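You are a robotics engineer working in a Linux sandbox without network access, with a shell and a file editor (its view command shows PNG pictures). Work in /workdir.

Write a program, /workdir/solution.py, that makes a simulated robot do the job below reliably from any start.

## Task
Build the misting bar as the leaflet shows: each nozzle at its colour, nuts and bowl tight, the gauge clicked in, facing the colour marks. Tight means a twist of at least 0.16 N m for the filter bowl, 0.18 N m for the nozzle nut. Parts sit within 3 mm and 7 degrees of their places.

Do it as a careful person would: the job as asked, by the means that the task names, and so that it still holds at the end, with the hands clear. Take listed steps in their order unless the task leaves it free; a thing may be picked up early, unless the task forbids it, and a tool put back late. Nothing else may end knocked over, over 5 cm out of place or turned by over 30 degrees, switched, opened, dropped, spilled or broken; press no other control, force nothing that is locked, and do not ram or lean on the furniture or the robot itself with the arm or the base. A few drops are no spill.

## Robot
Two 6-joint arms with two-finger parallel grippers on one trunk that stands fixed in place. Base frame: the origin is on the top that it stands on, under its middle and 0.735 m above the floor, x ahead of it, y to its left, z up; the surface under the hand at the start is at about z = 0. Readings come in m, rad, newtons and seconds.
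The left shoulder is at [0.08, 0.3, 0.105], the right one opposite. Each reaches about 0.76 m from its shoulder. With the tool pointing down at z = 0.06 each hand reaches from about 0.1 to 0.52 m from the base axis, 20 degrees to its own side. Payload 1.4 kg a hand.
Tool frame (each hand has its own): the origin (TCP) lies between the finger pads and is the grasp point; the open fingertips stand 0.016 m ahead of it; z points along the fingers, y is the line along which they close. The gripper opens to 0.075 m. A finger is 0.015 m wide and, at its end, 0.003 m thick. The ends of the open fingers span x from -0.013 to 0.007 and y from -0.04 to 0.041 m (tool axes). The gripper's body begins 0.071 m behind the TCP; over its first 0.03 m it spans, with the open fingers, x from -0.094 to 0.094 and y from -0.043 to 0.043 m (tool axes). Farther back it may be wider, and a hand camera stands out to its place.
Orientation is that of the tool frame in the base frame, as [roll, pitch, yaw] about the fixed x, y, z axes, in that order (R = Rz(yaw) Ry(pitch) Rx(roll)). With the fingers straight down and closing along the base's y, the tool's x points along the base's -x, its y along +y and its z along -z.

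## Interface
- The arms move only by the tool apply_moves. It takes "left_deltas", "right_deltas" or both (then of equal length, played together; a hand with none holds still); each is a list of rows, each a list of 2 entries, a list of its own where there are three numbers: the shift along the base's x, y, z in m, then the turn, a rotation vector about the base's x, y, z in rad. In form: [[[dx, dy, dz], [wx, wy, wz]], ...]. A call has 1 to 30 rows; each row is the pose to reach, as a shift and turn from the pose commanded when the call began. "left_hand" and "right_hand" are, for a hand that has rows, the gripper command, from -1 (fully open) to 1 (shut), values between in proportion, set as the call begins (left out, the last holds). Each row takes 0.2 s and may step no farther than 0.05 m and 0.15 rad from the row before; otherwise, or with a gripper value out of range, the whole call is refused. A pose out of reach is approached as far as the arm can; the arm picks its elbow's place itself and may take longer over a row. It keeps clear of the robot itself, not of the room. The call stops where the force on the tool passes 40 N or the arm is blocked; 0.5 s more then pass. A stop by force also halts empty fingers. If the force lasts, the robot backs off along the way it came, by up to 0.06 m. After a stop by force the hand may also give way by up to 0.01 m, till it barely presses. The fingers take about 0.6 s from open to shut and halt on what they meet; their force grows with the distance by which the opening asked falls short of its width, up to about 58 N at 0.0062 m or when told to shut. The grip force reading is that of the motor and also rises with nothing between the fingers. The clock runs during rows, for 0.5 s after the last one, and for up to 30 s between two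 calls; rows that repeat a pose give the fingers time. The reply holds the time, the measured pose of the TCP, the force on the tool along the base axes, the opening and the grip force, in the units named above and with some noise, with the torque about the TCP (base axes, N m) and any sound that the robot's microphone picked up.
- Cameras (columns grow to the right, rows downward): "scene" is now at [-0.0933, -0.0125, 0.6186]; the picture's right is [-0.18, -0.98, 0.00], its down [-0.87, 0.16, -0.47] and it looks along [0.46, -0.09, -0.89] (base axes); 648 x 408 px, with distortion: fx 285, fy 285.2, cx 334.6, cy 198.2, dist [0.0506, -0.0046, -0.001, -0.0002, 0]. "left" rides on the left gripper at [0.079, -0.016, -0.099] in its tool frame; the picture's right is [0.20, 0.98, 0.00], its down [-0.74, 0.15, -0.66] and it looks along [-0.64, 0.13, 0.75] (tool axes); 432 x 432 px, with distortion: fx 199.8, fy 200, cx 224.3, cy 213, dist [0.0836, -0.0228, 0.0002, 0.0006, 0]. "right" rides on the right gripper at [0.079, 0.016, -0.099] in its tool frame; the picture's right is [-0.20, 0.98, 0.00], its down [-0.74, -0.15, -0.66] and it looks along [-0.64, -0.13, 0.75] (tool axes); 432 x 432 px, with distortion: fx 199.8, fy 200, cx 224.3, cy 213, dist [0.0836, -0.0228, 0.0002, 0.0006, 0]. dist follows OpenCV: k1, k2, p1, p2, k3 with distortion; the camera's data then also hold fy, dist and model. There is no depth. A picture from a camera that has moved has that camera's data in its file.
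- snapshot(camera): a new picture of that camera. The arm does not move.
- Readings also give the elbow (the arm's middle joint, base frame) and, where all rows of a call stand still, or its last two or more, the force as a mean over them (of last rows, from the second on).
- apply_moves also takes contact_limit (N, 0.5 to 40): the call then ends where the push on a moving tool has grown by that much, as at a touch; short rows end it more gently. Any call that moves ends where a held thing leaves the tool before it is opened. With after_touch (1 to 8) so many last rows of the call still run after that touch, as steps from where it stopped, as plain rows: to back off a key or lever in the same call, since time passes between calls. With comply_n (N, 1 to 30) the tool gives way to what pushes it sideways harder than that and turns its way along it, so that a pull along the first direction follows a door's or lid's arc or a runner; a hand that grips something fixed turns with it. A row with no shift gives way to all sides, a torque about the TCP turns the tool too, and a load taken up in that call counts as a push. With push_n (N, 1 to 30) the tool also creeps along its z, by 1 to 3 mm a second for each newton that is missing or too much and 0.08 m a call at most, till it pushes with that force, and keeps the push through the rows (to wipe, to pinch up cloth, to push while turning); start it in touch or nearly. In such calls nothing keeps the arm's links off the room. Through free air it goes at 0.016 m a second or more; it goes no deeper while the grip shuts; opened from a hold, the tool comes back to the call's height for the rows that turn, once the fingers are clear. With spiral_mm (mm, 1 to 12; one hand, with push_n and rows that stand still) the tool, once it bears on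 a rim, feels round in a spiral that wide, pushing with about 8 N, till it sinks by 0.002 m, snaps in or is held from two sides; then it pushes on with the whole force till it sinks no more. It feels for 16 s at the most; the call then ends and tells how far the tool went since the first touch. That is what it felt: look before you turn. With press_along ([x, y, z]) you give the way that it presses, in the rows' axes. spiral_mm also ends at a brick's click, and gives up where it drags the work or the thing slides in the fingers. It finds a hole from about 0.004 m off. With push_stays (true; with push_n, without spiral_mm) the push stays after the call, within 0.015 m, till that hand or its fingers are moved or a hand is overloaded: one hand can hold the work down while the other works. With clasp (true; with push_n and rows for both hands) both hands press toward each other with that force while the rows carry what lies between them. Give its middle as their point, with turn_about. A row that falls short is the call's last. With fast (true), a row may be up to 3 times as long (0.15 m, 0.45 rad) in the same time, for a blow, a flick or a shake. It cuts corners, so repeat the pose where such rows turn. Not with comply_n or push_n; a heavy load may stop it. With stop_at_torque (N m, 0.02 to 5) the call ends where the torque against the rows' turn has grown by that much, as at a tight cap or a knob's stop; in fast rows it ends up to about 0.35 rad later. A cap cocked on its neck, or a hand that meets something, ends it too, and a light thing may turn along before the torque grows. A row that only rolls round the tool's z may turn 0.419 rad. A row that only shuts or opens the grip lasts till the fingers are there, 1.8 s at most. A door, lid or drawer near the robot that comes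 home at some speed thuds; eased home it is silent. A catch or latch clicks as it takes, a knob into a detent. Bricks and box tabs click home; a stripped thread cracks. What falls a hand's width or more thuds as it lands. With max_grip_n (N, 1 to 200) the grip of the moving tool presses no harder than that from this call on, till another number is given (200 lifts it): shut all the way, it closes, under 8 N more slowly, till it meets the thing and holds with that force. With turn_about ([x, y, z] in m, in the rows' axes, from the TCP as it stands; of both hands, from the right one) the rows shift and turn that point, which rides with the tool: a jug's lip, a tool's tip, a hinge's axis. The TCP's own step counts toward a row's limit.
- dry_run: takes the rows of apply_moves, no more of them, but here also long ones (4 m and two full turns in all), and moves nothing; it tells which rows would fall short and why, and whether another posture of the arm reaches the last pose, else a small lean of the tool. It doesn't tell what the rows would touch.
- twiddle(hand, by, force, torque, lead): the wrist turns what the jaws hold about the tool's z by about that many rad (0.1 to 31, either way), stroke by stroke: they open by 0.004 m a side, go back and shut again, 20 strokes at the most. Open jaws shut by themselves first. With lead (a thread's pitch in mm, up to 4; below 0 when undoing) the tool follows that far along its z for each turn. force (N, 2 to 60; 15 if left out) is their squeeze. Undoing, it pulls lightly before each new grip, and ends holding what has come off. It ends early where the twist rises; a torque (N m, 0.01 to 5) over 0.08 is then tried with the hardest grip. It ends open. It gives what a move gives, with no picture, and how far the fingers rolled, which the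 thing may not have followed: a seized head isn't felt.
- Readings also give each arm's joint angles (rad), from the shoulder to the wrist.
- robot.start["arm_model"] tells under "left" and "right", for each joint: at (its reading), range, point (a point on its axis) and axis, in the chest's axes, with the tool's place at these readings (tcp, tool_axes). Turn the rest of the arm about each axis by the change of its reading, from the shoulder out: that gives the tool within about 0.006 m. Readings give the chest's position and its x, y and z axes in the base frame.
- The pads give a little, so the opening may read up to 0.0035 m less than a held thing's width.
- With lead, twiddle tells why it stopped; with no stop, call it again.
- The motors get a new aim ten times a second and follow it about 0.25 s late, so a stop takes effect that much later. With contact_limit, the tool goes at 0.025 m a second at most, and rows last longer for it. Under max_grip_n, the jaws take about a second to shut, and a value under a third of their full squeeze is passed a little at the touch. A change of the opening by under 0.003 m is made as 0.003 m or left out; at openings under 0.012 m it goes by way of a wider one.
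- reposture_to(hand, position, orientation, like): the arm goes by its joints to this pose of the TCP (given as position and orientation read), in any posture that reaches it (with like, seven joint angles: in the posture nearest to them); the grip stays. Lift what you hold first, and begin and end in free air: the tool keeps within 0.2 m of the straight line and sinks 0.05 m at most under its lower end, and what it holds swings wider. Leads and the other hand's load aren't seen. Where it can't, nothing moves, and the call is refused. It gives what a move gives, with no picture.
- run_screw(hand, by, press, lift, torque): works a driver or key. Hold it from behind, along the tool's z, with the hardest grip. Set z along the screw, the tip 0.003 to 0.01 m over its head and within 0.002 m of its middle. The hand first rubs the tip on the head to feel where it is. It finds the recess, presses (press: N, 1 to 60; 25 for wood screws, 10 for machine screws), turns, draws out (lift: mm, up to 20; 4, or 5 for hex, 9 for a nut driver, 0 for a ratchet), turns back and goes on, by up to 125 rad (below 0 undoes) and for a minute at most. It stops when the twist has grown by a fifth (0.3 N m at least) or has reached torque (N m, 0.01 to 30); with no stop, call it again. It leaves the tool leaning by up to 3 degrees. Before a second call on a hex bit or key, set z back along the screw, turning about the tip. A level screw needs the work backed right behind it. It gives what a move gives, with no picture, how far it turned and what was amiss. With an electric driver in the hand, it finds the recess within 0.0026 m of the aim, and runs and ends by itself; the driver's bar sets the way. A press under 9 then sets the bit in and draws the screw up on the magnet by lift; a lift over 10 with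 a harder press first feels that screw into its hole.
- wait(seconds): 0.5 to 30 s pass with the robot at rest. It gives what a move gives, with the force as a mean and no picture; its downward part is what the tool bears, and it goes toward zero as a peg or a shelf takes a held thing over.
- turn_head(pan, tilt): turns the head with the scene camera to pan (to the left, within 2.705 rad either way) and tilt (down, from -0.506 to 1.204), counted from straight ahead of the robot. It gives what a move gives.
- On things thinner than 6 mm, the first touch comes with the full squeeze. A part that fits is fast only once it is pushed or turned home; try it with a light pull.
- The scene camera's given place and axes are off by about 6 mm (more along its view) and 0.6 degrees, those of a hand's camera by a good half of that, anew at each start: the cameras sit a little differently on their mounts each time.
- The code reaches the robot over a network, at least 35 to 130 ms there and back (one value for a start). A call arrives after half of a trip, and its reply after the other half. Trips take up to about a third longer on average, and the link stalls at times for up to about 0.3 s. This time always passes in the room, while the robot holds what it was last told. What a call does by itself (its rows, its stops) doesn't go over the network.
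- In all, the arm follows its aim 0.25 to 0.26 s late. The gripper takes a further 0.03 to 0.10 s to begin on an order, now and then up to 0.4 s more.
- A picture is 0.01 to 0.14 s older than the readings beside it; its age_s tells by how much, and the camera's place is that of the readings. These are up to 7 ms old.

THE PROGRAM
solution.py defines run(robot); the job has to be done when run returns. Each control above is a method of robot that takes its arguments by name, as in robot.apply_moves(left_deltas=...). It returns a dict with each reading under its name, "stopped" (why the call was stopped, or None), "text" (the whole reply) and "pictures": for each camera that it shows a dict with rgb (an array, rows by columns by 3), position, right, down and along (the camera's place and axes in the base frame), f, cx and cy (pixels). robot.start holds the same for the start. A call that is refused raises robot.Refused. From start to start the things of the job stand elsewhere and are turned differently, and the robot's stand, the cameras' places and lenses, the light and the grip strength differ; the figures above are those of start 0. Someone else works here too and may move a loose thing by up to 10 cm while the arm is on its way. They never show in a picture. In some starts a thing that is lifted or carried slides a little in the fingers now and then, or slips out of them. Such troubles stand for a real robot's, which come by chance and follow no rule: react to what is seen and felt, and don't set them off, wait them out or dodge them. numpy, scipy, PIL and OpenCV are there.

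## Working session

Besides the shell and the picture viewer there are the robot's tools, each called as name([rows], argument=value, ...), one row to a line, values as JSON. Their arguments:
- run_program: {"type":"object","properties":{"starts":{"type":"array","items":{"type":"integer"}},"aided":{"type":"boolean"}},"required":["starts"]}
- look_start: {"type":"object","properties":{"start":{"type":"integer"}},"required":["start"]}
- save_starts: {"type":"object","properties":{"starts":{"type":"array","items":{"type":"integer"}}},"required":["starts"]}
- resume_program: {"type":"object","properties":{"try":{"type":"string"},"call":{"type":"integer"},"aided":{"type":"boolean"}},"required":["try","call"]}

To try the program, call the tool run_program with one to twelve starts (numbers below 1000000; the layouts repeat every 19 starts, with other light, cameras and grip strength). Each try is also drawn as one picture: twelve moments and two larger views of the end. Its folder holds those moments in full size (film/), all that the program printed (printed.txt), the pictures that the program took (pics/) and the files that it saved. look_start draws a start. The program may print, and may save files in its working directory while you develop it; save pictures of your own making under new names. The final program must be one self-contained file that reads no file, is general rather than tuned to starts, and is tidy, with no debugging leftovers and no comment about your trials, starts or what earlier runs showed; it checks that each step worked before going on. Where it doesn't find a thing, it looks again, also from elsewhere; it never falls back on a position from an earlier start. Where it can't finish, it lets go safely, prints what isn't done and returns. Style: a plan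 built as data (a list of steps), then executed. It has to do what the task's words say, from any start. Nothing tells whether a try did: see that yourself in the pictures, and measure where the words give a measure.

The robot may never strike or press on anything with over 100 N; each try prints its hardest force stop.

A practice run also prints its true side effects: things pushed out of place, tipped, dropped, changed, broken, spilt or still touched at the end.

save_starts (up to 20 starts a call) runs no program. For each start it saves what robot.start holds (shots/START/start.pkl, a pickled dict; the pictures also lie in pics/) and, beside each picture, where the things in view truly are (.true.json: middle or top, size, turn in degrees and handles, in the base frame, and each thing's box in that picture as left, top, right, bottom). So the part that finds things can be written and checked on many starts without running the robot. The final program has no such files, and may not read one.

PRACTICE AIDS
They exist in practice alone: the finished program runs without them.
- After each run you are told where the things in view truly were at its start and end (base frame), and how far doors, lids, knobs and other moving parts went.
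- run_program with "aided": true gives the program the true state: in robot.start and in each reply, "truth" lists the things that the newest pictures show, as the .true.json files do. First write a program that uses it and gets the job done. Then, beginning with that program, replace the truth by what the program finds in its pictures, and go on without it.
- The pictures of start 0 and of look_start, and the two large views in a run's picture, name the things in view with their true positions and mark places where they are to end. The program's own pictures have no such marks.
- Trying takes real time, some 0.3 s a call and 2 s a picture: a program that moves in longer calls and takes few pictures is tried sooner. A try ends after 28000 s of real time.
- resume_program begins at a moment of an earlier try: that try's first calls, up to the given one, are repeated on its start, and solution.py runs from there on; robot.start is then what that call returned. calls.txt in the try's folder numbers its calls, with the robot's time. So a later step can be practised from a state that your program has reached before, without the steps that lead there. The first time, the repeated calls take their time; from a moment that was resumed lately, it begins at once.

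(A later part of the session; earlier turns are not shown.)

```bash
cd /workdir; cat src/ma_hands.py
```

```text
from m9_scout import *  # dev

# ---------------------------------------------------------------- taking and putting parts

PAD = np.array([0.001, 0, 0.01])


def moved_with(kind, tool, before, after):
    """The tool pose that holds a part at the pose after as this one holds it at the pose before."""
    centre = before.inv(tool(PAD))[2] * Z
    turn = turn_onto(before.axis, after.axis) if kind.round else after.R @ before.R.T
    return tool.turned(turn, before(centre)).shifted(after(centre) - before(centre))


class Handler(Scout):
    """Picks parts up, checks how they sit in the fingers, and puts them down or into holes."""

    @staticmethod
    def above(arm, tool, lift, rise):
        """Joint angles of the tool lifted straight up as far as it goes, and swung up to the whole rise."""
        path = arm.line(tool, tool.shifted(lift * Z))
        if not len(path):
            raise Setback(f"the {arm.hand} arm cannot reach that far")
        return np.vstack([arm.rig.swung(path[-1], PAD, tool(PAD)[2] + rise), path[::-1]])

    def withdraw(self, arm, rise):
        """Takes the hand straight up, as far as the arm has room."""
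        tool, terrain = arm.tool, self.bench.terrain()
        now, swung = self.planner.body_room(arm, np.array([arm.links, arm.rig.swung(arm.links, PAD, tool(PAD)[2] + rise)]), terrain)
        least = min(now, 0) - 0.006
        if tool.p[2] > 0.07 and swung > least:
            self.check(arm, arm.swing(PAD, tool(PAD)[2] + rise, 0.008))
        else:
            way = self.above(arm, tool, min(rise, 0.025), rise)[::-1]
            self.check(arm, arm.follow(way[np.cumprod(self.planner.body_room(arm, way, terrain) > least) > 0], 0.2))

    def recheck(self, part, view):
        """Brings a part's pose up to date from a close view; a setback if it is no longer where it was."""
        bench, before, middle, perch = self.bench, part.pose, part.middle, part.perch
        world = bench.world(part)
        if bench.finder.follow_up(part, view, world) < 1.2:
            shot(view, [part], f"doubt {part.sure:.2f}", part.middle)  # dev
            again = bench.finder.identify([part.kind], middle, [view], world, 0.02)
            if again and again.sure > part.sure:
                part.pose, part.sure, part.perch = again.pose, again.sure, None
        shot(view, [part], f"recheck {part.sure:.2f}", part.middle)  # dev
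        compare(f"recheck {part.sure:.2f}", part)  # dev
        if part.sure < 0.7:
            part.pose, part.perch = before, perch
            fit = bench.finder.refine(part, [view], world)
            if presence(part, fit, [view], world) < 0.45 or norm(part.middle - middle) > 0.005:
                bench.parts.remove(part)
                bench.audit(view)
                raise Setback(f"the {part.kind.name} is not where it was", middle)
        bench.audit(view)
        turn = angle_between(part.pose.axis, before.axis) if part.kind.round else norm(part.pose.minus(before)[3:])
        if norm(part.middle - middle) > 0.009 or turn > 12 * DEG or part not in bench.parts:
            raise Setback(f"the {part.kind.name} has moved", middle)

    def pick(self, arm, part, planned, width, opening):
        """Takes the part with the tool at this pose, as corrected by two last looks, and lifts it."""
        bench, kind, before = self.bench, part.kind, part.pose
        self.travel(arm, self.above(arm, planned, 0.02, 0.035)[0], opening)
        view = bench.look(arm)
        bench.calibrate(arm, [view], sigmas=(0.002,) * 3 + (0.008,) * 3)
        self.recheck(part, view)
        tool = moved_with(kind, planned, before, part.pose)
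        way = self.above(arm, tool, 0.02, 0.03)
        if min(self.planner.hand_room(arm, way, opening, bench.terrain(part)).min(),
               self.planner.body_room(arm, way, bench.terrain(part), leeway=1.0).min()) < -0.005:
            raise Setback(f"there is no room for the fingers at the {kind.name}")
        self.check(arm, arm.follow(way[:-1], 0.2))
        view, seen = bench.look(arm), part.pose
        fit = bench.finder.refine(part, [view], bench.world(part), ((4, 3), (2, 2)))
        shot(view, [part], f"last {fit.quality:.2f} {fit.count}", part.middle)  # dev
        compare(f"last {fit.quality:.2f}", part)  # dev
        if fit.quality < 0.4:
            part.pose = seen
        tool = moved_with(kind, planned, before, part.pose)
        arm.trim(PAD, tool(PAD), 0.0011, 2)
        left = arm.sink(PAD, tool(PAD)[2])
        log("pick at", mm(arm.tool(PAD) - tool(PAD)), (rotvec(arm.tool.R @ tool.R.T) / DEG).round(1))  # dev
        held = arm.tool.inv @ part.pose
        if left < 0.003:
            arm.grip(0, 4, max_grip_n=kind.squeeze)
        log("gripped", arm.width, width)  # dev
        if not -0.004 < arm.width - width < 0.003:
            arm.grip(opening)
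            self.withdraw(arm, 0.03)
            raise Setback(f"the fingers missed the {kind.name}", part.middle)
        centre, spindle = held(held.inv(PAD)[2] * Z), held.R[:, 2 if kind.round else 0]
        held = held.turned(turn_onto(spindle, unit(spindle * [1, 0, 1])), centre).shifted(-Y * centre[1])
        arm.part, arm.in_hand, arm.as_gripped, arm.holding, arm.clearest = part, held, held, arm.width, 0.85
        bench.parts.remove(part)
        part.seat = part.perch = None
        self.withdraw(arm, 0.03)
        if not self.measure_hold(arm, bench.look(arm), True):
            print(f"the {kind.name} is hard to see between the fingers")

    def measure_hold(self, arm, view, fresh=False):
        """Measures how the part sits between the fingers. Returns whether the picture showed it.

        Unless it is fresh from the grip, a part that has moved has most likely slid along its own axis."""
        self.check(arm)
        part, tool, world, before = arm.part, arm.tool, self.bench.world(), arm.in_hand
        upward = unit(before.axis * [1, 0, 1])
        axes = tool.R @ np.array([np.cross(Y, upward), Y, upward]).T
        shifts = (0.0018, 0.0004, 0.0013) if fresh else (0.0008, 0.0004, 0.0025)
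        turns = ({STRAINER: 0.06, GAUGE: 0.08}.get(part.kind, 0.015), 0.06, 0.02)

        def fitted(start, anchor):
            body = Body(part.model, tool @ start, shadowed=True)
            prior = prior_about(tool(PAD), body.pose.p, shifts + turns, axes)
            fit = fit_body(body, [view], world, prior, (4, 3, 2, 2), tool @ anchor, 1.5)
            return fit.quality * min(fit.count / 40, 1), tool.inv @ body.pose

        def moved(pose):
            return norm(pose(part.model.points) - before(part.model.points), axis=1).mean()

        quality, held = fitted(before, arm.as_gripped)
        if quality < arm.clearest - 0.1 or moved(held) > 0.002:
            log("   doubt hold %.2f" % quality, mm(moved(held)))  # dev
            S.wide = getattr(S, "wide", 0) + 1  # dev
            starts = [before.turned(about(Y, tip * DEG), PAD).shifted(slide * MM * upward)
                      for tip in (0, -12, 12) for slide in (0, -4, 4, -8)]
            starts += [before.shifted(slide * MM * np.cross(Y, upward)) for slide in (-4, 4)]
            starts += [before.turned(about(np.cross(Y, upward), skew * DEG), PAD) for skew in (-12, 12) if part.kind is STRAINER]
            other, slid = max((fitted(start, start) for start in starts), key=lambda f: f[0] - 10 * moved(f[1]))
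            if other > max(quality + 0.12, 0.5):
                quality, held, arm.as_gripped = other, slid, slid
            arm.clearest = min(arm.clearest, quality + 0.03)
        if quality > 0.35:
            arm.in_hand = held
            arm.as_gripped = held if fresh else arm.as_gripped
        part.pose = tool @ arm.in_hand
        change, S.q = held.minus(before), quality  # dev
        shot(view, [Body(part.model, part.pose, shadowed=True)], f"held {quality:.2f}", part.middle, 0.04)  # dev
        compare(f"held {quality:.2f} {mm(change[:3])} {(change[3:] / DEG).round(1)}", part)  # dev
        return quality > 0.35

    def let_go(self, arm, pose, rise=0.03):
        """Opens the fingers, notes that the part is now at this pose, and takes the hand up."""
        part, arm.part = arm.part, None
        arm.grip(min(arm.width + 0.013, arm.OPEN))
        part.pose = pose
        self.bench.parts.append(part)
        self.withdraw(arm, rise)
        return part

    def put_pose(self, arm, station):
        tool = self.planner.put_pose(arm, station, self.bench.terrain())
        if tool is None:
            raise Setback(f"the {arm.part.kind.name} cannot be put there as it is held")
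        return tool

    def put_down(self, arm, station):
        """Sets the held part on the board."""
        bench, part = self.bench, arm.part
        self.travel(arm, self.above(arm, self.put_pose(arm, station), 0.015, 0.025)[0])
        view = bench.look(arm)
        self.measure_hold(arm, view)
        tool = self.put_pose(arm, station)
        way = self.above(arm, tool, 0.015, 0.02)
        self.travel(arm, way[0])
        self.check(arm, arm.follow(way[:-1], 0.15))
        points = arm.in_hand(part.model.points)
        lowest = points[tool(points)[:, 2].argmin()]
        left = arm.sink(lowest, tool(lowest)[2] - 0.005, 1.0)
        log("put down", mm(left - 0.005), "tip %.0f" % (angle_between((arm.tool @ arm.in_hand).axis, Z) / DEG))  # dev
        self.check(arm)
        shift = (arm.tool @ arm.in_hand)(part.model.centre) - station.pose(part.model.centre)
        self.let_go(arm, station.pose.shifted(shift * [1, 1, 0]))

    def sight_hole(self, arm, hole):
        """Measures the held part and the hole in one picture. Returns the picture and the mouth's place."""
        view = self.bench.look(arm)
        self.measure_hold(arm, view)
        seen = self.bench.sight(hole.body, view, [arm.part])
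        if hole.body is self.bench.bar and (seen is None or norm(seen.pose(hole.mouth) - hole.body.pose(hole.mouth)) > 0.006):
            raise Setback("the bar has moved", bar_moved=True)
        seen = seen or hole.body
        shot(view, [arm.part, seen], "hover", seen.pose(hole.mouth), 0.03, 256)  # dev
        return view, seen.pose(hole.mouth)

    def line_up(self, arm, hole, height, offset, tolerance):
        """Hovers with the foot at this height over the hole, where a swing takes it in. Returns the mouth's place."""
        mouth = hole.body.pose(hole.mouth)
        for look in range(4):
            above = arm.tool(arm.in_hand.p)[2] - mouth[2] - height
            if abs(above) > 0.0015:
                self.check(arm, arm.swing(arm.in_hand.p, mouth[2] + height))
                arm.rest()
            mouth = self.sight_hole(arm, hole)[1]
            miss = arm.miss(arm.in_hand.p, mouth + offset)
            log("  line up", mm(miss), mm(arm.tool(arm.in_hand.p)[2] - mouth[2]), "tip %.1f" % (arm.part.tip / DEG))  # dev
            if norm(miss) < tolerance * (1 + look / 3) or look == 3:
                break
            arm.trim(arm.in_hand.p, mouth + offset, 0.7 * tolerance)
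        return mouth

    def bring_over(self, arm, station):
        """Carries the held part over a hole, so that it comes to stand as planned when it swings down to the mouth."""
        bench, hole = self.bench, station.hole
        for _ in range(3):
            mouth = hole.body.pose(hole.mouth)
            tool = self.put_pose(arm, station)
            meant, landing = tool @ arm.in_hand, arm.line(tool, tool.shifted(hole.depth * Z))[-1]
            self.travel(arm, arm.rig.swung(landing, arm.in_hand.p, mouth[2] + hole.hovers[0] + 0.01))
            view, mouth = self.sight_hole(arm, hole)
            if hole.under and bench.gone(hole.under, view, 0.4):
                raise Setback(f"the {hole.under.kind.name} has left its place", mouth)
            landed = arm.rig.tool(arm.rig.swung(arm.links, arm.in_hand.p, mouth[2])) @ arm.in_hand
            turn = angle_between(landed.axis, meant.axis) if arm.part.kind.round else norm(landed.minus(meant)[3:])
            log("  over", mm(landed.p - mouth), "turn %.1f" % (turn / DEG), "lean %.0f" % (angle_between(meant.axis, Z) / DEG), "tool %.0f" % (angle_between(tool.axis, -Z) / DEG))  # dev
            if turn < 3 * DEG + station.slack / 3 and norm(landed.p - mouth) < 0.007:
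                return

    def enter(self, arm, station, needed):
        """Feeds the held part's foot into a hole, at least this deep, by tapping until it goes in."""
        hole = station.hole
        self.bring_over(arm, station)
        for height in hole.hovers[:-1]:
            self.line_up(arm, hole, height, np.zeros(3), 0.0015)
        for tap in range(9):
            offset = about(Z, 2.4 * tap) @ X * 0.75 * hole.play * np.sqrt(max(tap - 1, 0))
            mouth = self.line_up(arm, hole, hole.hovers[-1], offset, 0.62 * hole.play)
            sunk = hole.depth + 0.001 - arm.sink(arm.in_hand.p, mouth[2] - hole.depth - 0.001)
            log("  tap", tap, "sunk", mm(sunk), mm(arm.tool(arm.in_hand.p) - mouth), "bearing %.1f" % arm.bearing)  # dev
            self.check(arm)
            if sunk > needed:
                self.sight_hole(arm, hole)  # dev
                return
            view, mouth = self.sight_hole(arm, hole)
            foot = arm.tool(arm.in_hand.p)
            along = (foot - view.pose.p) * (mouth[2] - foot[2]) / (foot - view.pose.p)[2]
            log("  touch", mm(foot - mouth), mm(along))  # dev
            if norm(along) < 0.006 and len(hole.hovers) == 1 and hole.body is self.bench.bar:
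                arm.in_hand = arm.as_gripped = arm.in_hand.shifted(along @ arm.tool.R)
        self.withdraw(arm, hole.hovers[0] + 0.01)
        raise Setback(f"the {arm.part.kind.name} does not go in")

    def set_aside(self, arm, station):
        """Leaves the held part at a station on its way."""
        if station.hole:
            self.enter(arm, station, 0.6 * station.hole.depth - 0.009 * np.sin(station.slack))
            self.let_go(arm, station.pose)
        else:
            self.put_down(arm, station)

    def fetch(self, part, goal, shunned):
        """Returns the arm that holds the part fit for the goal, after putting it down and taking it anew if need be."""
        for _ in range(6):
            way = self.planner.way(part, goal, self.bench.waystations(part), self.bench.terrain(part), shunned)
            if way is None:
                self.bench.parts.remove(part)
                raise Setback(f"there is no way to take the {part.kind.name}", part.middle)
            arm, tool, width, opening, station = way
            log("--- leg", arm.hand, "tilt %.0f" % (grasps_of(part.kind).tilt[S.grasp[0]] / DEG), "style", grasps_of(part.kind).style[S.grasp[0]], S.grasp[1:], "total %.1f" % S.total, arm.rig.joints(tool).round(2), "goal" if station is goal else (mm(station.pose.p), bool(station.hole)))  # dev
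            shunned.append((arm, tool))
            self.pick(arm, part, tool, width, opening)
            if station is goal:
                return arm
            self.set_aside(arm, station)
            shunned.clear()
        raise Setback(f"the {part.kind.name} does not come to lie as needed")

    def inspect(self, arm, part, seat):
        """Where a part that was left at this seat on the bar really is, in the bar's frame, as seen from two sides."""
        bench = self.bench
        views = [bench.look(arm)]
        views += filter(None, [self.look_at(part.middle, views, [arm])])
        for view in views:
            seen = bench.sight(bench.bar, view)
            if seen is None:
                raise Setback("the bar has moved", bar_moved=True)
            view.carry(bench.bar.pose @ seen.pose.inv @ view.pose)
        fits = []
        for rise in (0, 0.004, 0.009):
            part.pose = bench.bar.pose @ seat.shifted(rise * Z)
            prior = stiffness((0.0015, 0.0015, 0.004, 0.06, 0.06, 0.2))
            fit = fit_body(part, views, bench.world(), prior, (5, 3, 2, 2), gap=1.5)
            fits.append((presence(part, fit, views, bench.world()) - 10 * rise, part.pose))
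        quality, part.pose = max(fits, key=lambda f: f[0])
        for view in views:  # dev
            shot(view, [part], f"inspect {quality:.2f}", part.middle)  # dev
        compare(f"inspect {quality:.2f} {mm((bench.bar.pose.inv @ part.pose).p - seat.p)}", part)  # dev
        if quality < 0.38:
            bench.parts.remove(part)
            bench.audit(views[-1])
            raise Setback(f"the {part.kind.name} is not in its place", part.middle)
        return bench.bar.pose.inv @ part.pose

    def come_over(self, arm, part, tools, opening):
        """Brings the hand over a part on the bar. Returns the tool poses as corrected by a look at the bar."""
        bench = self.bench
        self.make_way(arm, arm.rig.joints(tools))
        self.travel(arm, self.above(arm, tools[0], 0, 0.04)[0], opening)
        seen = bench.sight(bench.bar, bench.look(arm))
        if seen is None or norm(seen.pose(part.seat.p) - bench.bar.pose(part.seat.p)) > 0.006:
            raise Setback("the bar has moved", bar_moved=True)
        return tools.shifted(seen.pose(part.seat.p) - bench.bar.pose(part.seat.p))

    def twist(self, arm, part, tools, squeeze, pace, limit):
        """Grips a part at the first tool pose, turns it through the others unless the twist grows to the limit,
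        and lets go. Returns how far the fingers rolled and the twist at the end."""
        width, start = part.kind.turning[0] * MM, tools[0](PAD)
        log("  at", mm(arm.tool(PAD) - start))  # dev
        arm.trim(PAD, start, 0.002, 2)
        if abs(arm.tool(PAD)[2] - start[2]) > 0.003:
            arm.swing(PAD, start[2])
        arm.grip(0, max_grip_n=squeeze)
        held, roll = -0.004 < arm.width - width < 0.003, arm.q[5]
        stopped = held and arm.follow(arm.rig.joints(tools), pace, (-2.5 * Z, PAD), stop_at_torque=limit)
        rolled, twist = abs(arm.q[5] - roll), np.inf if stopped and "torque" in stopped else arm.moment[2]
        log("  stroke", squeeze, arm.width, "turned %.0f" % (rolled / DEG), mm(arm.tool(PAD) - tools[-1](PAD)), arm.force, arm.moment, twist)  # dev
        arm.grip(width + 0.014)
        if not held or stopped and twist < np.inf:
            self.withdraw(arm, 0.04)
            raise Setback(f"the fingers lost the {part.kind.name}", part.middle)
        return rolled, twist

    def screw(self, part, torque, most):
        """Runs a part down its thread with a light grip, then tightens it slowly with a firm one until the twist
        is this torque above that of free turning. Returns the arm and how far it turned, or None after the most."""
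        bench, (width, _, light, firm) = self.bench, part.kind.turning
        stroke = self.planner.stroke(part.kind, bench.bar.pose(part.seat.p) - 0.003 * Z, bench.terrain(part))
        if stroke is None:
            raise Setback(f"there is no room to turn the {part.kind.name}")
        arm, tools = stroke
        log("stroke", arm.hand, 5 * len(tools.p), "tilt %.0f" % (angle_between(tools.axis[0], -Z) / DEG))  # dev
        tools = self.come_over(arm, part, tools, width * MM + 0.014)
        rolls, middle = arm.rig.joints(tools)[:, 5], len(tools.p) // 2
        self.check(arm, arm.follow(arm.rig.joints(tools[:1]), 0.2))
        turned, idle, drift, seated, tight = 0.0, 0.18, np.zeros(3), False, False
        for count in range(40):
            first, now = (middle - 3) * seated, abs(rolls - arm.q[5]).argmin()
            way = tools[np.linspace(now, first, abs(now - first) + 1).astype(int)]
            if count and seated:
                self.check(arm, arm.follow(arm.rig.joints(way), 0.7))
            elif count:
                self.check(arm, arm.follow(arm.rig.joints(way.shifted(-np.linspace(0 * drift, drift, len(way.p))))))
                drift = np.clip(drift + 0.8 * (arm.tool(PAD) - tools[0](PAD)) * (now > middle), -0.006, 0.006)
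            if seated:
                rolled, twist = self.twist(arm, part, tools[first:first + 7], firm, 0.2, idle + torque + 0.1)
            else:
                rolled, twist = self.twist(arm, part, tools, light, 1.0, torque)
            turned, idle = turned + rolled, np.clip(twist, 0.08, idle)
            tight, seated = seated and twist > idle + torque, twist > idle + torque / 2
            if tight or turned > most and not seated:
                break
        self.withdraw(arm, 0.04)
        return arm, turned if tight else None

    def bear_down(self, arm, point, forces):
        """Presses a point of the tool straight down, harder and harder, until there is a click."""
        arm.clicked = False
        top = arm.tool(point)  # dev
        for force in forces:
            stopped = arm.send(np.tile(arm.q + arm.strain(arm.q, -force * Z, point), (2, 1)))
            log("  push", force, mm(arm.tool(point) - top), arm.force, arm.clicked)  # dev
            if stopped or arm.clicked:
                break
        arm.rest()
        return arm.clicked

    def push_in(self, arm, pose):
        """Turns the held part in its socket to face like this pose and pushes it in. Returns whether it clicked."""
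        tool, foot = arm.tool, arm.in_hand.p
        turn = pose.minus(tool @ arm.in_hand)[5]
        log("  facing %.1f" % (turn / DEG))  # dev
        if abs(turn) > 1.5 * DEG:
            self.check(arm, arm.follow(arm.line(tool, tool.turned(about(Z, turn), tool(foot))), 0.15))
        arm.grip(0, 2, max_grip_n=55)
        return self.bear_down(arm, foot, np.arange(8, 29, 4))

    def press(self, part):
        """Presses on the gauge's rim with both fingertips until it clicks in."""
        bench, opening, tips = self.bench, 0.022, np.array([0.001, 0, 0.016])
        R = np.array([about(Z, spin * DEG) @ about(Y, tilt * DEG) @ DOWN for spin in (0, 180) for tilt in range(-30, 31, 5)])
        tools = bench.bar.pose @ part.seat @ Pose(0.062 * Z - R @ tips, R)
        costs = np.array([self.planner.rate(arm, tools, np.full(len(R), opening), Station(None, 0.0, gap=0.0),
                                            bench.terrain(part)) for arm in self.arms])
        if costs.min() == np.inf:
            raise Setback("the gauge's top is out of reach")
        a, best = np.unravel_index(costs.argmin(), costs.shape)
        arm = self.arms[a]
        rim = self.come_over(arm, part, tools[[best]], opening)[0](tips)
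        self.check(arm, arm.swing(tips, rim[2] + 0.008))
        arm.trim(tips, rim, 0.0012)
        left = arm.sink(tips, rim[2] - 0.006)
        log("  on rim", mm(arm.tool(tips) - rim))  # dev
        clicked = left > 0.002 and self.bear_down(arm, tips, np.arange(12, 37, 4))
        self.withdraw(arm, 0.035)
        if not clicked:
            raise Setback("the gauge does not click in", part.middle)
```

```bash
cd /workdir; cat src/m6_arm.py src/mb_job.py
```

```text
from m5_find import *  # dev

# ---------------------------------------------------------------- driving a soft arm

class Setback(Exception):
    """Something did not go as planned; the step is tried again from what the cameras show."""

    def __init__(self, what, place=None, bar_moved=False):
        super().__init__(what)
        self.place, self.bar_moved = place, bar_moved


def subdivided(hand, path, shift, turn):
    """The joint path with points put in so that the tool steps no farther than this."""
    while True:
        tools = forward(hand, path)
        steps = np.maximum(norm(np.diff(tools.p, axis=0), axis=1) / shift,
                           norm(rotvec(tools.R[1:] @ np.swapaxes(tools.R[:-1], 1, 2)), axis=1) / turn)
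        steps = np.maximum(steps, abs(np.diff(path, axis=0)).max(1) / (1.5 * turn))
        if steps.max() <= 1:
            return path
        path = np.concatenate([path[:1]] + [np.linspace(a, b, int(n) + 2)[1:] for a, b, n in zip(path, path[1:], steps)])


def paced(hand, path, pace):
    """Points along a joint path, one for each row, that start briskly and ease to a stop."""
    path = subdivided(hand, path, 0.01, 0.03)
    tools = forward(hand, path)
    steps = np.maximum(norm(np.diff(tools.p, axis=0), axis=1) / 0.045,
                       norm(rotvec(tools.R[1:] @ np.swapaxes(tools.R[:-1], 1, 2)), axis=1) / 0.135)
    along = np.r_[0, np.cumsum(np.maximum(steps, abs(np.diff(path, axis=0)).max(1) / 0.2) + 1e-9)]
    left, step = [0.0], 0.06
    while left[-1] < along[-1]:
        left.append(left[-1] + min(step, pace, 0.6 * (along[-1] - left[-1]) + 0.3))
        step *= 2.2
    marks = along[-1] * (1 - np.array(left[::-1]) / left[-1])
    return np.stack([np.interp(marks, along, joint) for joint in path.T], 1)


class Arm:
    """One arm: its readings, its last command, and moves that allow for the friction and play of its joints."""

    PLAY = np.array([0.17, 0.08, 0.02, 0.03, 0.12, 0.09]) * DEG
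    LAG = np.array([0.007, 0.018, 0.017, 0.015, 0.015, 0.015])
    SCATTER = np.array([0.002, 0.002, 0.002, 0.0012, 0.0012, 0.0012])
    STIFFNESS = np.array([80.0, 80, 80, 10, 10, 10])
    DITHER = np.r_[np.repeat(np.linspace(1.5, 0.6, 6) * (-1.0) ** np.arange(6), 2), 0]
    OPEN = 0.075

    def __init__(self, robot, hand):
        self.robot, self.hand, self.clicked = robot, hand, False
        self.note(robot.start)
        self.aim, self.aim_known, self.refuge, self.play = self.q, False, self.q, np.zeros(6)
        self.rig = Rig(hand, self.reading.inv @ View(robot.start["pictures"][hand]).pose)
        self.sightings, self.finger_sightings = {}, {}
        self.part = self.in_hand = self.as_gripped = self.holding = self.clearest = None

    def note(self, reply):
        def read(name):
            return np.array(reply[f"{self.hand}_{name}"])

        self.reading = Pose(read("position"), Rotation.from_euler("xyz", read("orientation")).as_matrix())
        joints, solved = np.delete(read("joint angles"), 2), inverse(self.hand, self.reading)
        self.q = solved if abs(solved - joints).max() < 0.006 else joints
        self.width, self.force, self.moment = float(read("width")), read("wrist_force"), read("moment")
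        self.text = reply.get("text", "")
        self.clicked |= any(sound in self.text.partition("heard")[2] for sound in ("snap", "click"))
        return reply

    @property
    def links(self):
        return self.q - self.play

    @property
    def tool(self):
        return self.rig.tool(self.links)

    def anchor(self, q=None):
        """Gives the arm an absolute command, so that later rows start from a known pose. Needs free air."""
        q = np.clip(self.q if q is None else q, LIMITS[:, 0] + 0.01, LIMITS[:, 1] - 0.01)
        pose = forward(self.hand, q)
        try:
            self.note(self.robot.reposture_to(hand=self.hand, position=pose.p.tolist(), like=np.insert(q, 2, 0).tolist(),
                                              orientation=Rotation.from_matrix(pose.R).as_euler("xyz").tolist()))
            self.aim, self.aim_known = q, True
        except self.robot.Refused as refusal:
            print(f"the {self.hand} arm keeps its last command: {refusal}")

    def _take_up_play(self, before, aims):
        q, play, travel = before, self.play, 0
        for aim in aims:
            step = np.clip(q, aim - self.LAG, aim + self.LAG) - q
            q, play, travel = q + step, np.clip(play + step, -self.PLAY, self.PLAY), travel + abs(step)
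        self.play = np.where(travel > 0.01, play, np.clip(self.play + self.q - before, -self.PLAY, self.PLAY))

    def send(self, aims, width=None, **options):
        """Commands these joint angles, one row each. Returns why the arm stopped early, or None."""
        aims = np.clip(aims, LIMITS[:, 0] - 0.02, LIMITS[:, 1] + 0.02)
        aims = subdivided(self.hand, np.vstack([self.aim, aims]), 0.049, 0.148)[1:]
        if width is not None:
            options[f"{self.hand}_hand"] = float(np.clip(1 - 2 * width / self.OPEN, -1, 1))
        for rows in np.array_split(aims, (len(aims) + 29) // 30):
            before, origin, poses = self.q, forward(self.hand, self.aim), forward(self.hand, rows)
            deltas = poses.minus(origin).reshape(-1, 2, 3).tolist()
            reply = self.note(self.robot.apply_moves(**{f"{self.hand}_deltas": deltas}, **options))
            self.aim = rows[-1]
            self._take_up_play(before, rows)
            record(self)  # dev
            if reply["stopped"] or "out of reach" in self.text:
                way = np.vstack([before, rows])
                self.refuge = way[max(norm(way - self.q, axis=1).argmin() - 3, 0)]
                self.aim, self.aim_known = self.q, False
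                if reply["stopped"] or abs(self.q - rows[-1]).max() > 0.1:
                    return reply["stopped"] or "out of reach"
        return None

    def follow(self, path, pace=1.0, push=None, **options):
        """Takes the links through these joint angles, leading each joint by what its friction holds back.

        push: a force to exert meanwhile, and the point of the tool where it acts."""
        path = paced(self.hand, np.vstack([self.links, path]), pace)
        lean = np.clip((self.aim - self.q) / self.LAG, -1, 1)
        slack, aims = self.aim - self.links - (self.LAG + self.PLAY) * lean, []
        for before, q in zip(path, path[1:]):
            lean = np.clip(lean + (q - before) / 0.003, -1, 1)
            slack = slack * np.clip(1 - abs(q - before) / 0.01, 0, 1)
            aims.append(q + (self.LAG + self.PLAY) * lean + slack + (self.strain(q, *push) if push else 0))
        return self.send(np.array(aims), **options)

    def strain(self, q, force, point):
        """How far the command must lie beyond the joints for a point of the tool to exert this force."""
        return force @ self.rig.slopes(q, point) / self.STIFFNESS

    def line(self, start, goal):
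        """Joint angles along the straight way between two tool poses, as far as it is in reach."""
        change = goal.minus(start)
        share = np.linspace(0, 1, int(max(norm(change[:3]) / 0.006, norm(change[3:]) / 0.05)) + 2)[:, None]
        path = self.rig.joints(Pose(start.p + share * change[:3], rot(share * change[3:]) @ start.R))
        return path[np.cumprod(joint_room(path) > -0.01) > 0]

    def rest(self):
        """Takes the strain off the joints."""
        return self.send(self.q[None])

    def grip(self, width, rows=3, **options):
        """Sets the opening with the arm at rest, and once more if the call is cut short."""
        for _ in range(2):
            if not self.send(np.tile(self.q, (rows, 1)), width=width, **options):
                break

    def swing(self, point, height, step=0.004, ease=True):
        """Takes a point of the tool to a height with the shoulder alone, which leaves the other joints undisturbed."""
        change = (self.rig.swung(self.links, point, height) - self.links)[1]
        way = np.sign(change)
        begin = self.q[1] + way * max(way * (self.aim - self.q)[1], 0.75 * self.LAG[1])
        share = np.linspace(0, 1, int(abs(height - self.tool(point)[2]) / step) + 3)[1:]
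        aims = np.tile(self.q if ease else self.aim, (len(share), 1))
        aims[:, 1] = begin + change * (1 - (1 - share) ** 1.6)
        return self.send(aims)

    @property
    def bearing(self):
        """Roughly the force with which the shoulder presses down, beyond its friction."""
        return ((self.aim - self.q - self.LAG) * self.STIFFNESS)[1] / norm((self.reading.p - shoulder(self.hand))[:2])

    def sink(self, point, height, force=2.0, tolerance=0.0007):
        """Swings a point of the tool down to a height or until it bears on something. Returns what is left."""
        for stage in range(12):
            above = self.tool(point)[2] - height
            if above < tolerance or stage and self.bearing > force:
                break
            self.swing(point, height + max(above - 0.007, 0), 0.0025, ease=not stage)
        return self.tool(point)[2] - height

    def miss(self, point, target):
        """How far beside the target a swing would take a point of the tool."""
        return (target - self.rig.tool(self.rig.swung(self.links, point, target[2]))(point))[:2]

    def trim(self, point, target, tolerance, tries=3):
        """Shakes a joint or two into the place from which a swing takes a point of the tool to the target."""
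        trail = []  # dev
        for _ in range(tries):
            miss = self.miss(point, target)
            trail.append(mm(miss))  # dev
            if norm(miss) < tolerance:
                break
            J = self.rig.slopes(self.rig.swung(self.links, point, target[2]), point)
            J = J[:2] - np.outer(J[:2, 1] / J[2, 1], J[2])
            choices = []
            for joints in map(list, itertools.chain(*(itertools.combinations((0, 2, 3, 4, 5), n) for n in (1, 2)))):
                A = J[:, joints]
                change = np.linalg.solve(A.T @ A + 4e-5 * np.eye(len(joints)), A.T @ miss)
                scatter = ((A * self.SCATTER[joints]) ** 2).sum()
                choices.append((norm(miss - A @ change) ** 2 + scatter + 1e-4 * change @ change, joints, change))
            _, joints, change = min(choices, key=lambda c: c[0])
            trail.append(joints)  # dev
            aims = np.tile(self.q, (len(self.DITHER), 1))
            aims[:, joints] = self.links[joints] + change + np.outer(self.DITHER, np.copysign(self.LAG[joints], change))
            self.send(aims)
            self.play[joints] = 0
        log("   trim", *trail, mm(self.miss(point, target)))  # dev
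from ma_hands import *  # dev
import traceback  # dev

# ---------------------------------------------------------------- the plan and its execution

@dataclass(eq=False)
class Step:
    """One part to be fitted. Heights are those of its foot over the table, in mm.

    y: its port along the bar. mouth: where it enters. release: where it is let go. rest: where it then stays.
    home: where it is when fastened. torque: the twist with which it is screwed down; without, it is clicked in.
    hovers: the heights over the mouth at which it is lined up. tilt: how far the tool may lean from its axis.
    under: the step whose part lies beneath it."""
    name: str
    kind: Kind
    y: float
    mouth: float
    release: float
    rest: float
    home: float = None
    torque: float = 0.0
    hovers: tuple = (4,)
    tilt: float = 50
    under: "Step" = None
    part: Part = None
    turned: float = 0.0
    setbacks: int = 0

    def seat(self, height):
        return Pose(np.array([0, self.y, height]) * MM)

    def station(self, bench):
        under = self.under and self.under.part
        centre = under.seat.p if under and under.kind is STRAINER else self.seat(0).p
        hole = Hole(bench.bar, np.r_[centre[:2], self.mouth * MM], (self.mouth - self.release) * MM,
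                    tuple(height * MM for height in self.hovers), under=under)
        return Station(bench.bar.pose @ Pose(hole.mouth - hole.depth * Z), hole.depth, tilt=self.tilt * DEG, gap=0.011, hole=hole)


def make_plan(marks):
    """The leaflet's steps in their order. marks: the colours of the marks from the filter's end on."""
    screen = Step("screen in the filter head", SCREEN, FILTER_Y, PORT_TOP, 69, 68.5)
    bowl = Step("bowl screwed over the screen", BOWL, FILTER_Y, PORT_TOP, 75, 76.5, 69.5, 0.26, (47, 6), 20, screen)
    strainers = [Step(f"strainer in the {colour} port", STRAINER, y, PORT_TOP, 68, 62.8) for colour, y in zip(marks, PORT_Y)]
    nozzles = [Step(f"{colour} nozzle on its strainer", NOZZLES[colour], step.y, 83.6, 79.8, 79.8, tilt=35, under=step)
               for colour, step in zip(marks, strainers)]
    nuts = [Step(f"nut screwed over the {colour} nozzle", NUT, step.y, PORT_TOP, 75.5, 75.5, 68.7, 0.26, (35, 13), 25, step)
            for colour, step in zip(marks, nozzles)]
    gauge = Step("gauge clicked in, facing the marks", GAUGE, GAUGE_Y, GAUGE_TOP, 65, 63, 62.5, tilt=35)
    return [screen, bowl, *strainers, *nozzles, *nuts, gauge]


class Job(Handler):
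    """Carries the steps out, and tries each again from what the cameras show when it fails."""

    ATTEMPTS, THREAD = 10, 1200 * DEG

    def __init__(self, robot):
        super().__init__(robot)
        self.plan, self.setback, self.last_seen, self.shunned = [], None, None, []

    def seated(self, step):
        return step.part in self.bench.parts and step.part.seat is not None

    def done(self, step):
        return self.seated(step) and (step.part.fast or not step.home)

    def loose_part(self, step):
        """The loose part of the step's kind that lies best, looked for anew if none is known."""
        for search in (False, True):
            if search:
                self.search_again(step.kind, self.last_seen)
            parts = [part for part in self.bench.parts if part.kind is step.kind and not part.seat]
            if parts:
                goal = self.bench.bar.pose(step.seat(step.rest).p)
                return min(parts, key=lambda part: norm(part.middle - goal) + 0.1 * part.tip)
        raise Setback(f"the {step.kind.name} is nowhere to be seen")

    def approve(self, arm, step, height, leeway):
        """Sees that the step's part sits at this height, give or take the leeway, and notes its seat."""
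        part, wanted = step.part, step.seat(height)
        part.seat = None
        seat = self.inspect(arm, part, wanted)
        off, part.perch = seat.minus(wanted), part.pose
        if norm(off[:2]) > 0.0025 or abs(off[2]) > leeway or norm(off[3:5] if part.kind.round else off[3:]) > 6.5 * DEG:
            raise Setback(f"the {step.kind.name} does not sit right", part.middle)
        part.seat = wanted.shifted(np.clip(off[:3], -0.0006, 0.0006) * [1, 1, 0])
        self.bench.move_bar(self.bench.bar.pose)

    def fit(self, step):
        """Brings a part to its seat."""
        bench, goal = self.bench, step.station(self.bench)
        arm = self.fetch(self.loose_part(step), goal, self.shunned)
        self.enter(arm, goal, min(0.7 * goal.hole.depth, 0.005) - 0.003 * bool(step.torque))
        clicked = step.kind is GAUGE and self.push_in(arm, goal.pose)
        step.part = self.let_go(arm, bench.bar.pose @ step.seat(step.rest), 0.035)
        step.turned = 0.0
        if clicked:
            self.settle(step)
        else:
            self.approve(arm, step, step.rest, 0.008 if step.torque else 0.0025)

    def fasten(self, step):
        """Screws or presses a part home."""
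        if step.torque:
            arm, turned = self.screw(step.part, step.torque, 1.5 * self.THREAD)
            if turned is None:
                self.approve(arm, step, step.rest, 0.008)
                raise Setback(f"the {step.kind.name} does not come tight", step.part.middle)
            step.turned += turned
            if step.turned < self.THREAD / 2:
                self.approve(arm, step, step.home, 0.005)
        else:
            self.press(step.part)
        self.settle(step)

    def settle(self, step):
        """Notes that the step's part is home."""
        step.part.fast, step.part.seat = True, step.seat(step.home)
        self.bench.move_bar(self.bench.bar.pose)

    def put_away(self, arm):
        """Sets down what the hand holds, at the first free place where it can."""
        standing, lying = self.bench.waystations(arm.part)
        stations = [Station(each.pose, slack=slack) for slack in (10 * DEG, 45 * DEG, 90 * DEG)
                    for each in standing + lying if not each.hole]
        station = next((each for each in stations if self.planner.put_pose(arm, each, self.bench.terrain())), None)
        if station is None:
            raise Setback(f"there is no place to put the {arm.part.kind.name}")
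        self.put_down(arm, station)

    def recover(self, setback):
        """Frees the hands and finds the bar again if it is in doubt."""
        self.last_seen = setback.place
        for arm in self.arms:
            if self.planner.hand_room(arm, arm.links[None], arm.width, self.bench.terrain(), self.load(arm))[0] < 0.004:
                self.withdraw(arm, 0.035)
        if setback.bar_moved:
            self.follow_bar()
        for arm in self.arms:
            if arm.part:
                self.put_away(arm)

    def attempt(self, name, action):
        """Recovers from the last setback, if any, and does the action. Returns whether that went well."""
        try:
            if self.setback and self.plan:
                self.recover(self.setback)
            self.setback = None
            checkpoint(self, name)  # dev
            action()
        except Exception as error:
            self.setback = error if isinstance(error, Setback) else Setback(str(error))
            log("!!!", error if isinstance(error, Setback) else traceback.format_exc())  # dev
            print(f"{name}: {error}")
        return self.setback is None

    def prepare(self):
        """Looks the bench over and makes the plan."""
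        if any(self.attempt("survey", self.survey) for _ in range(3)):
            self.plan = make_plan(self.bench.marks)

    def work(self):
        """Goes on with the first step that is not done, until all are or one keeps failing."""
        while (step := next((step for step in self.plan if not self.done(step)), None)) and step.setbacks < self.ATTEMPTS:
            if self.attempt(step.name, lambda: (self.fasten if self.seated(step) else self.fit)(step)):
                self.shunned.clear()
            else:
                step.setbacks += 1

    def finish(self):
        """Sets down whatever is still held, raises the hands clear and tells what is not done."""
        for arm in self.arms if self.bench.bar else ():
            any(self.attempt("clearing the hands", lambda: self.retire(arm)) for _ in range(3))
        undone = [step.name for step in self.plan if not self.done(step)] if self.plan else ["any of the steps"]
        print("Not done: " + "; ".join(undone) if undone else "The misting bar is built.")


def run(robot):
    cv2.setNumThreads(1)
    job = Job(robot)
    job.prepare()
    job.work()
    job.finish()
```

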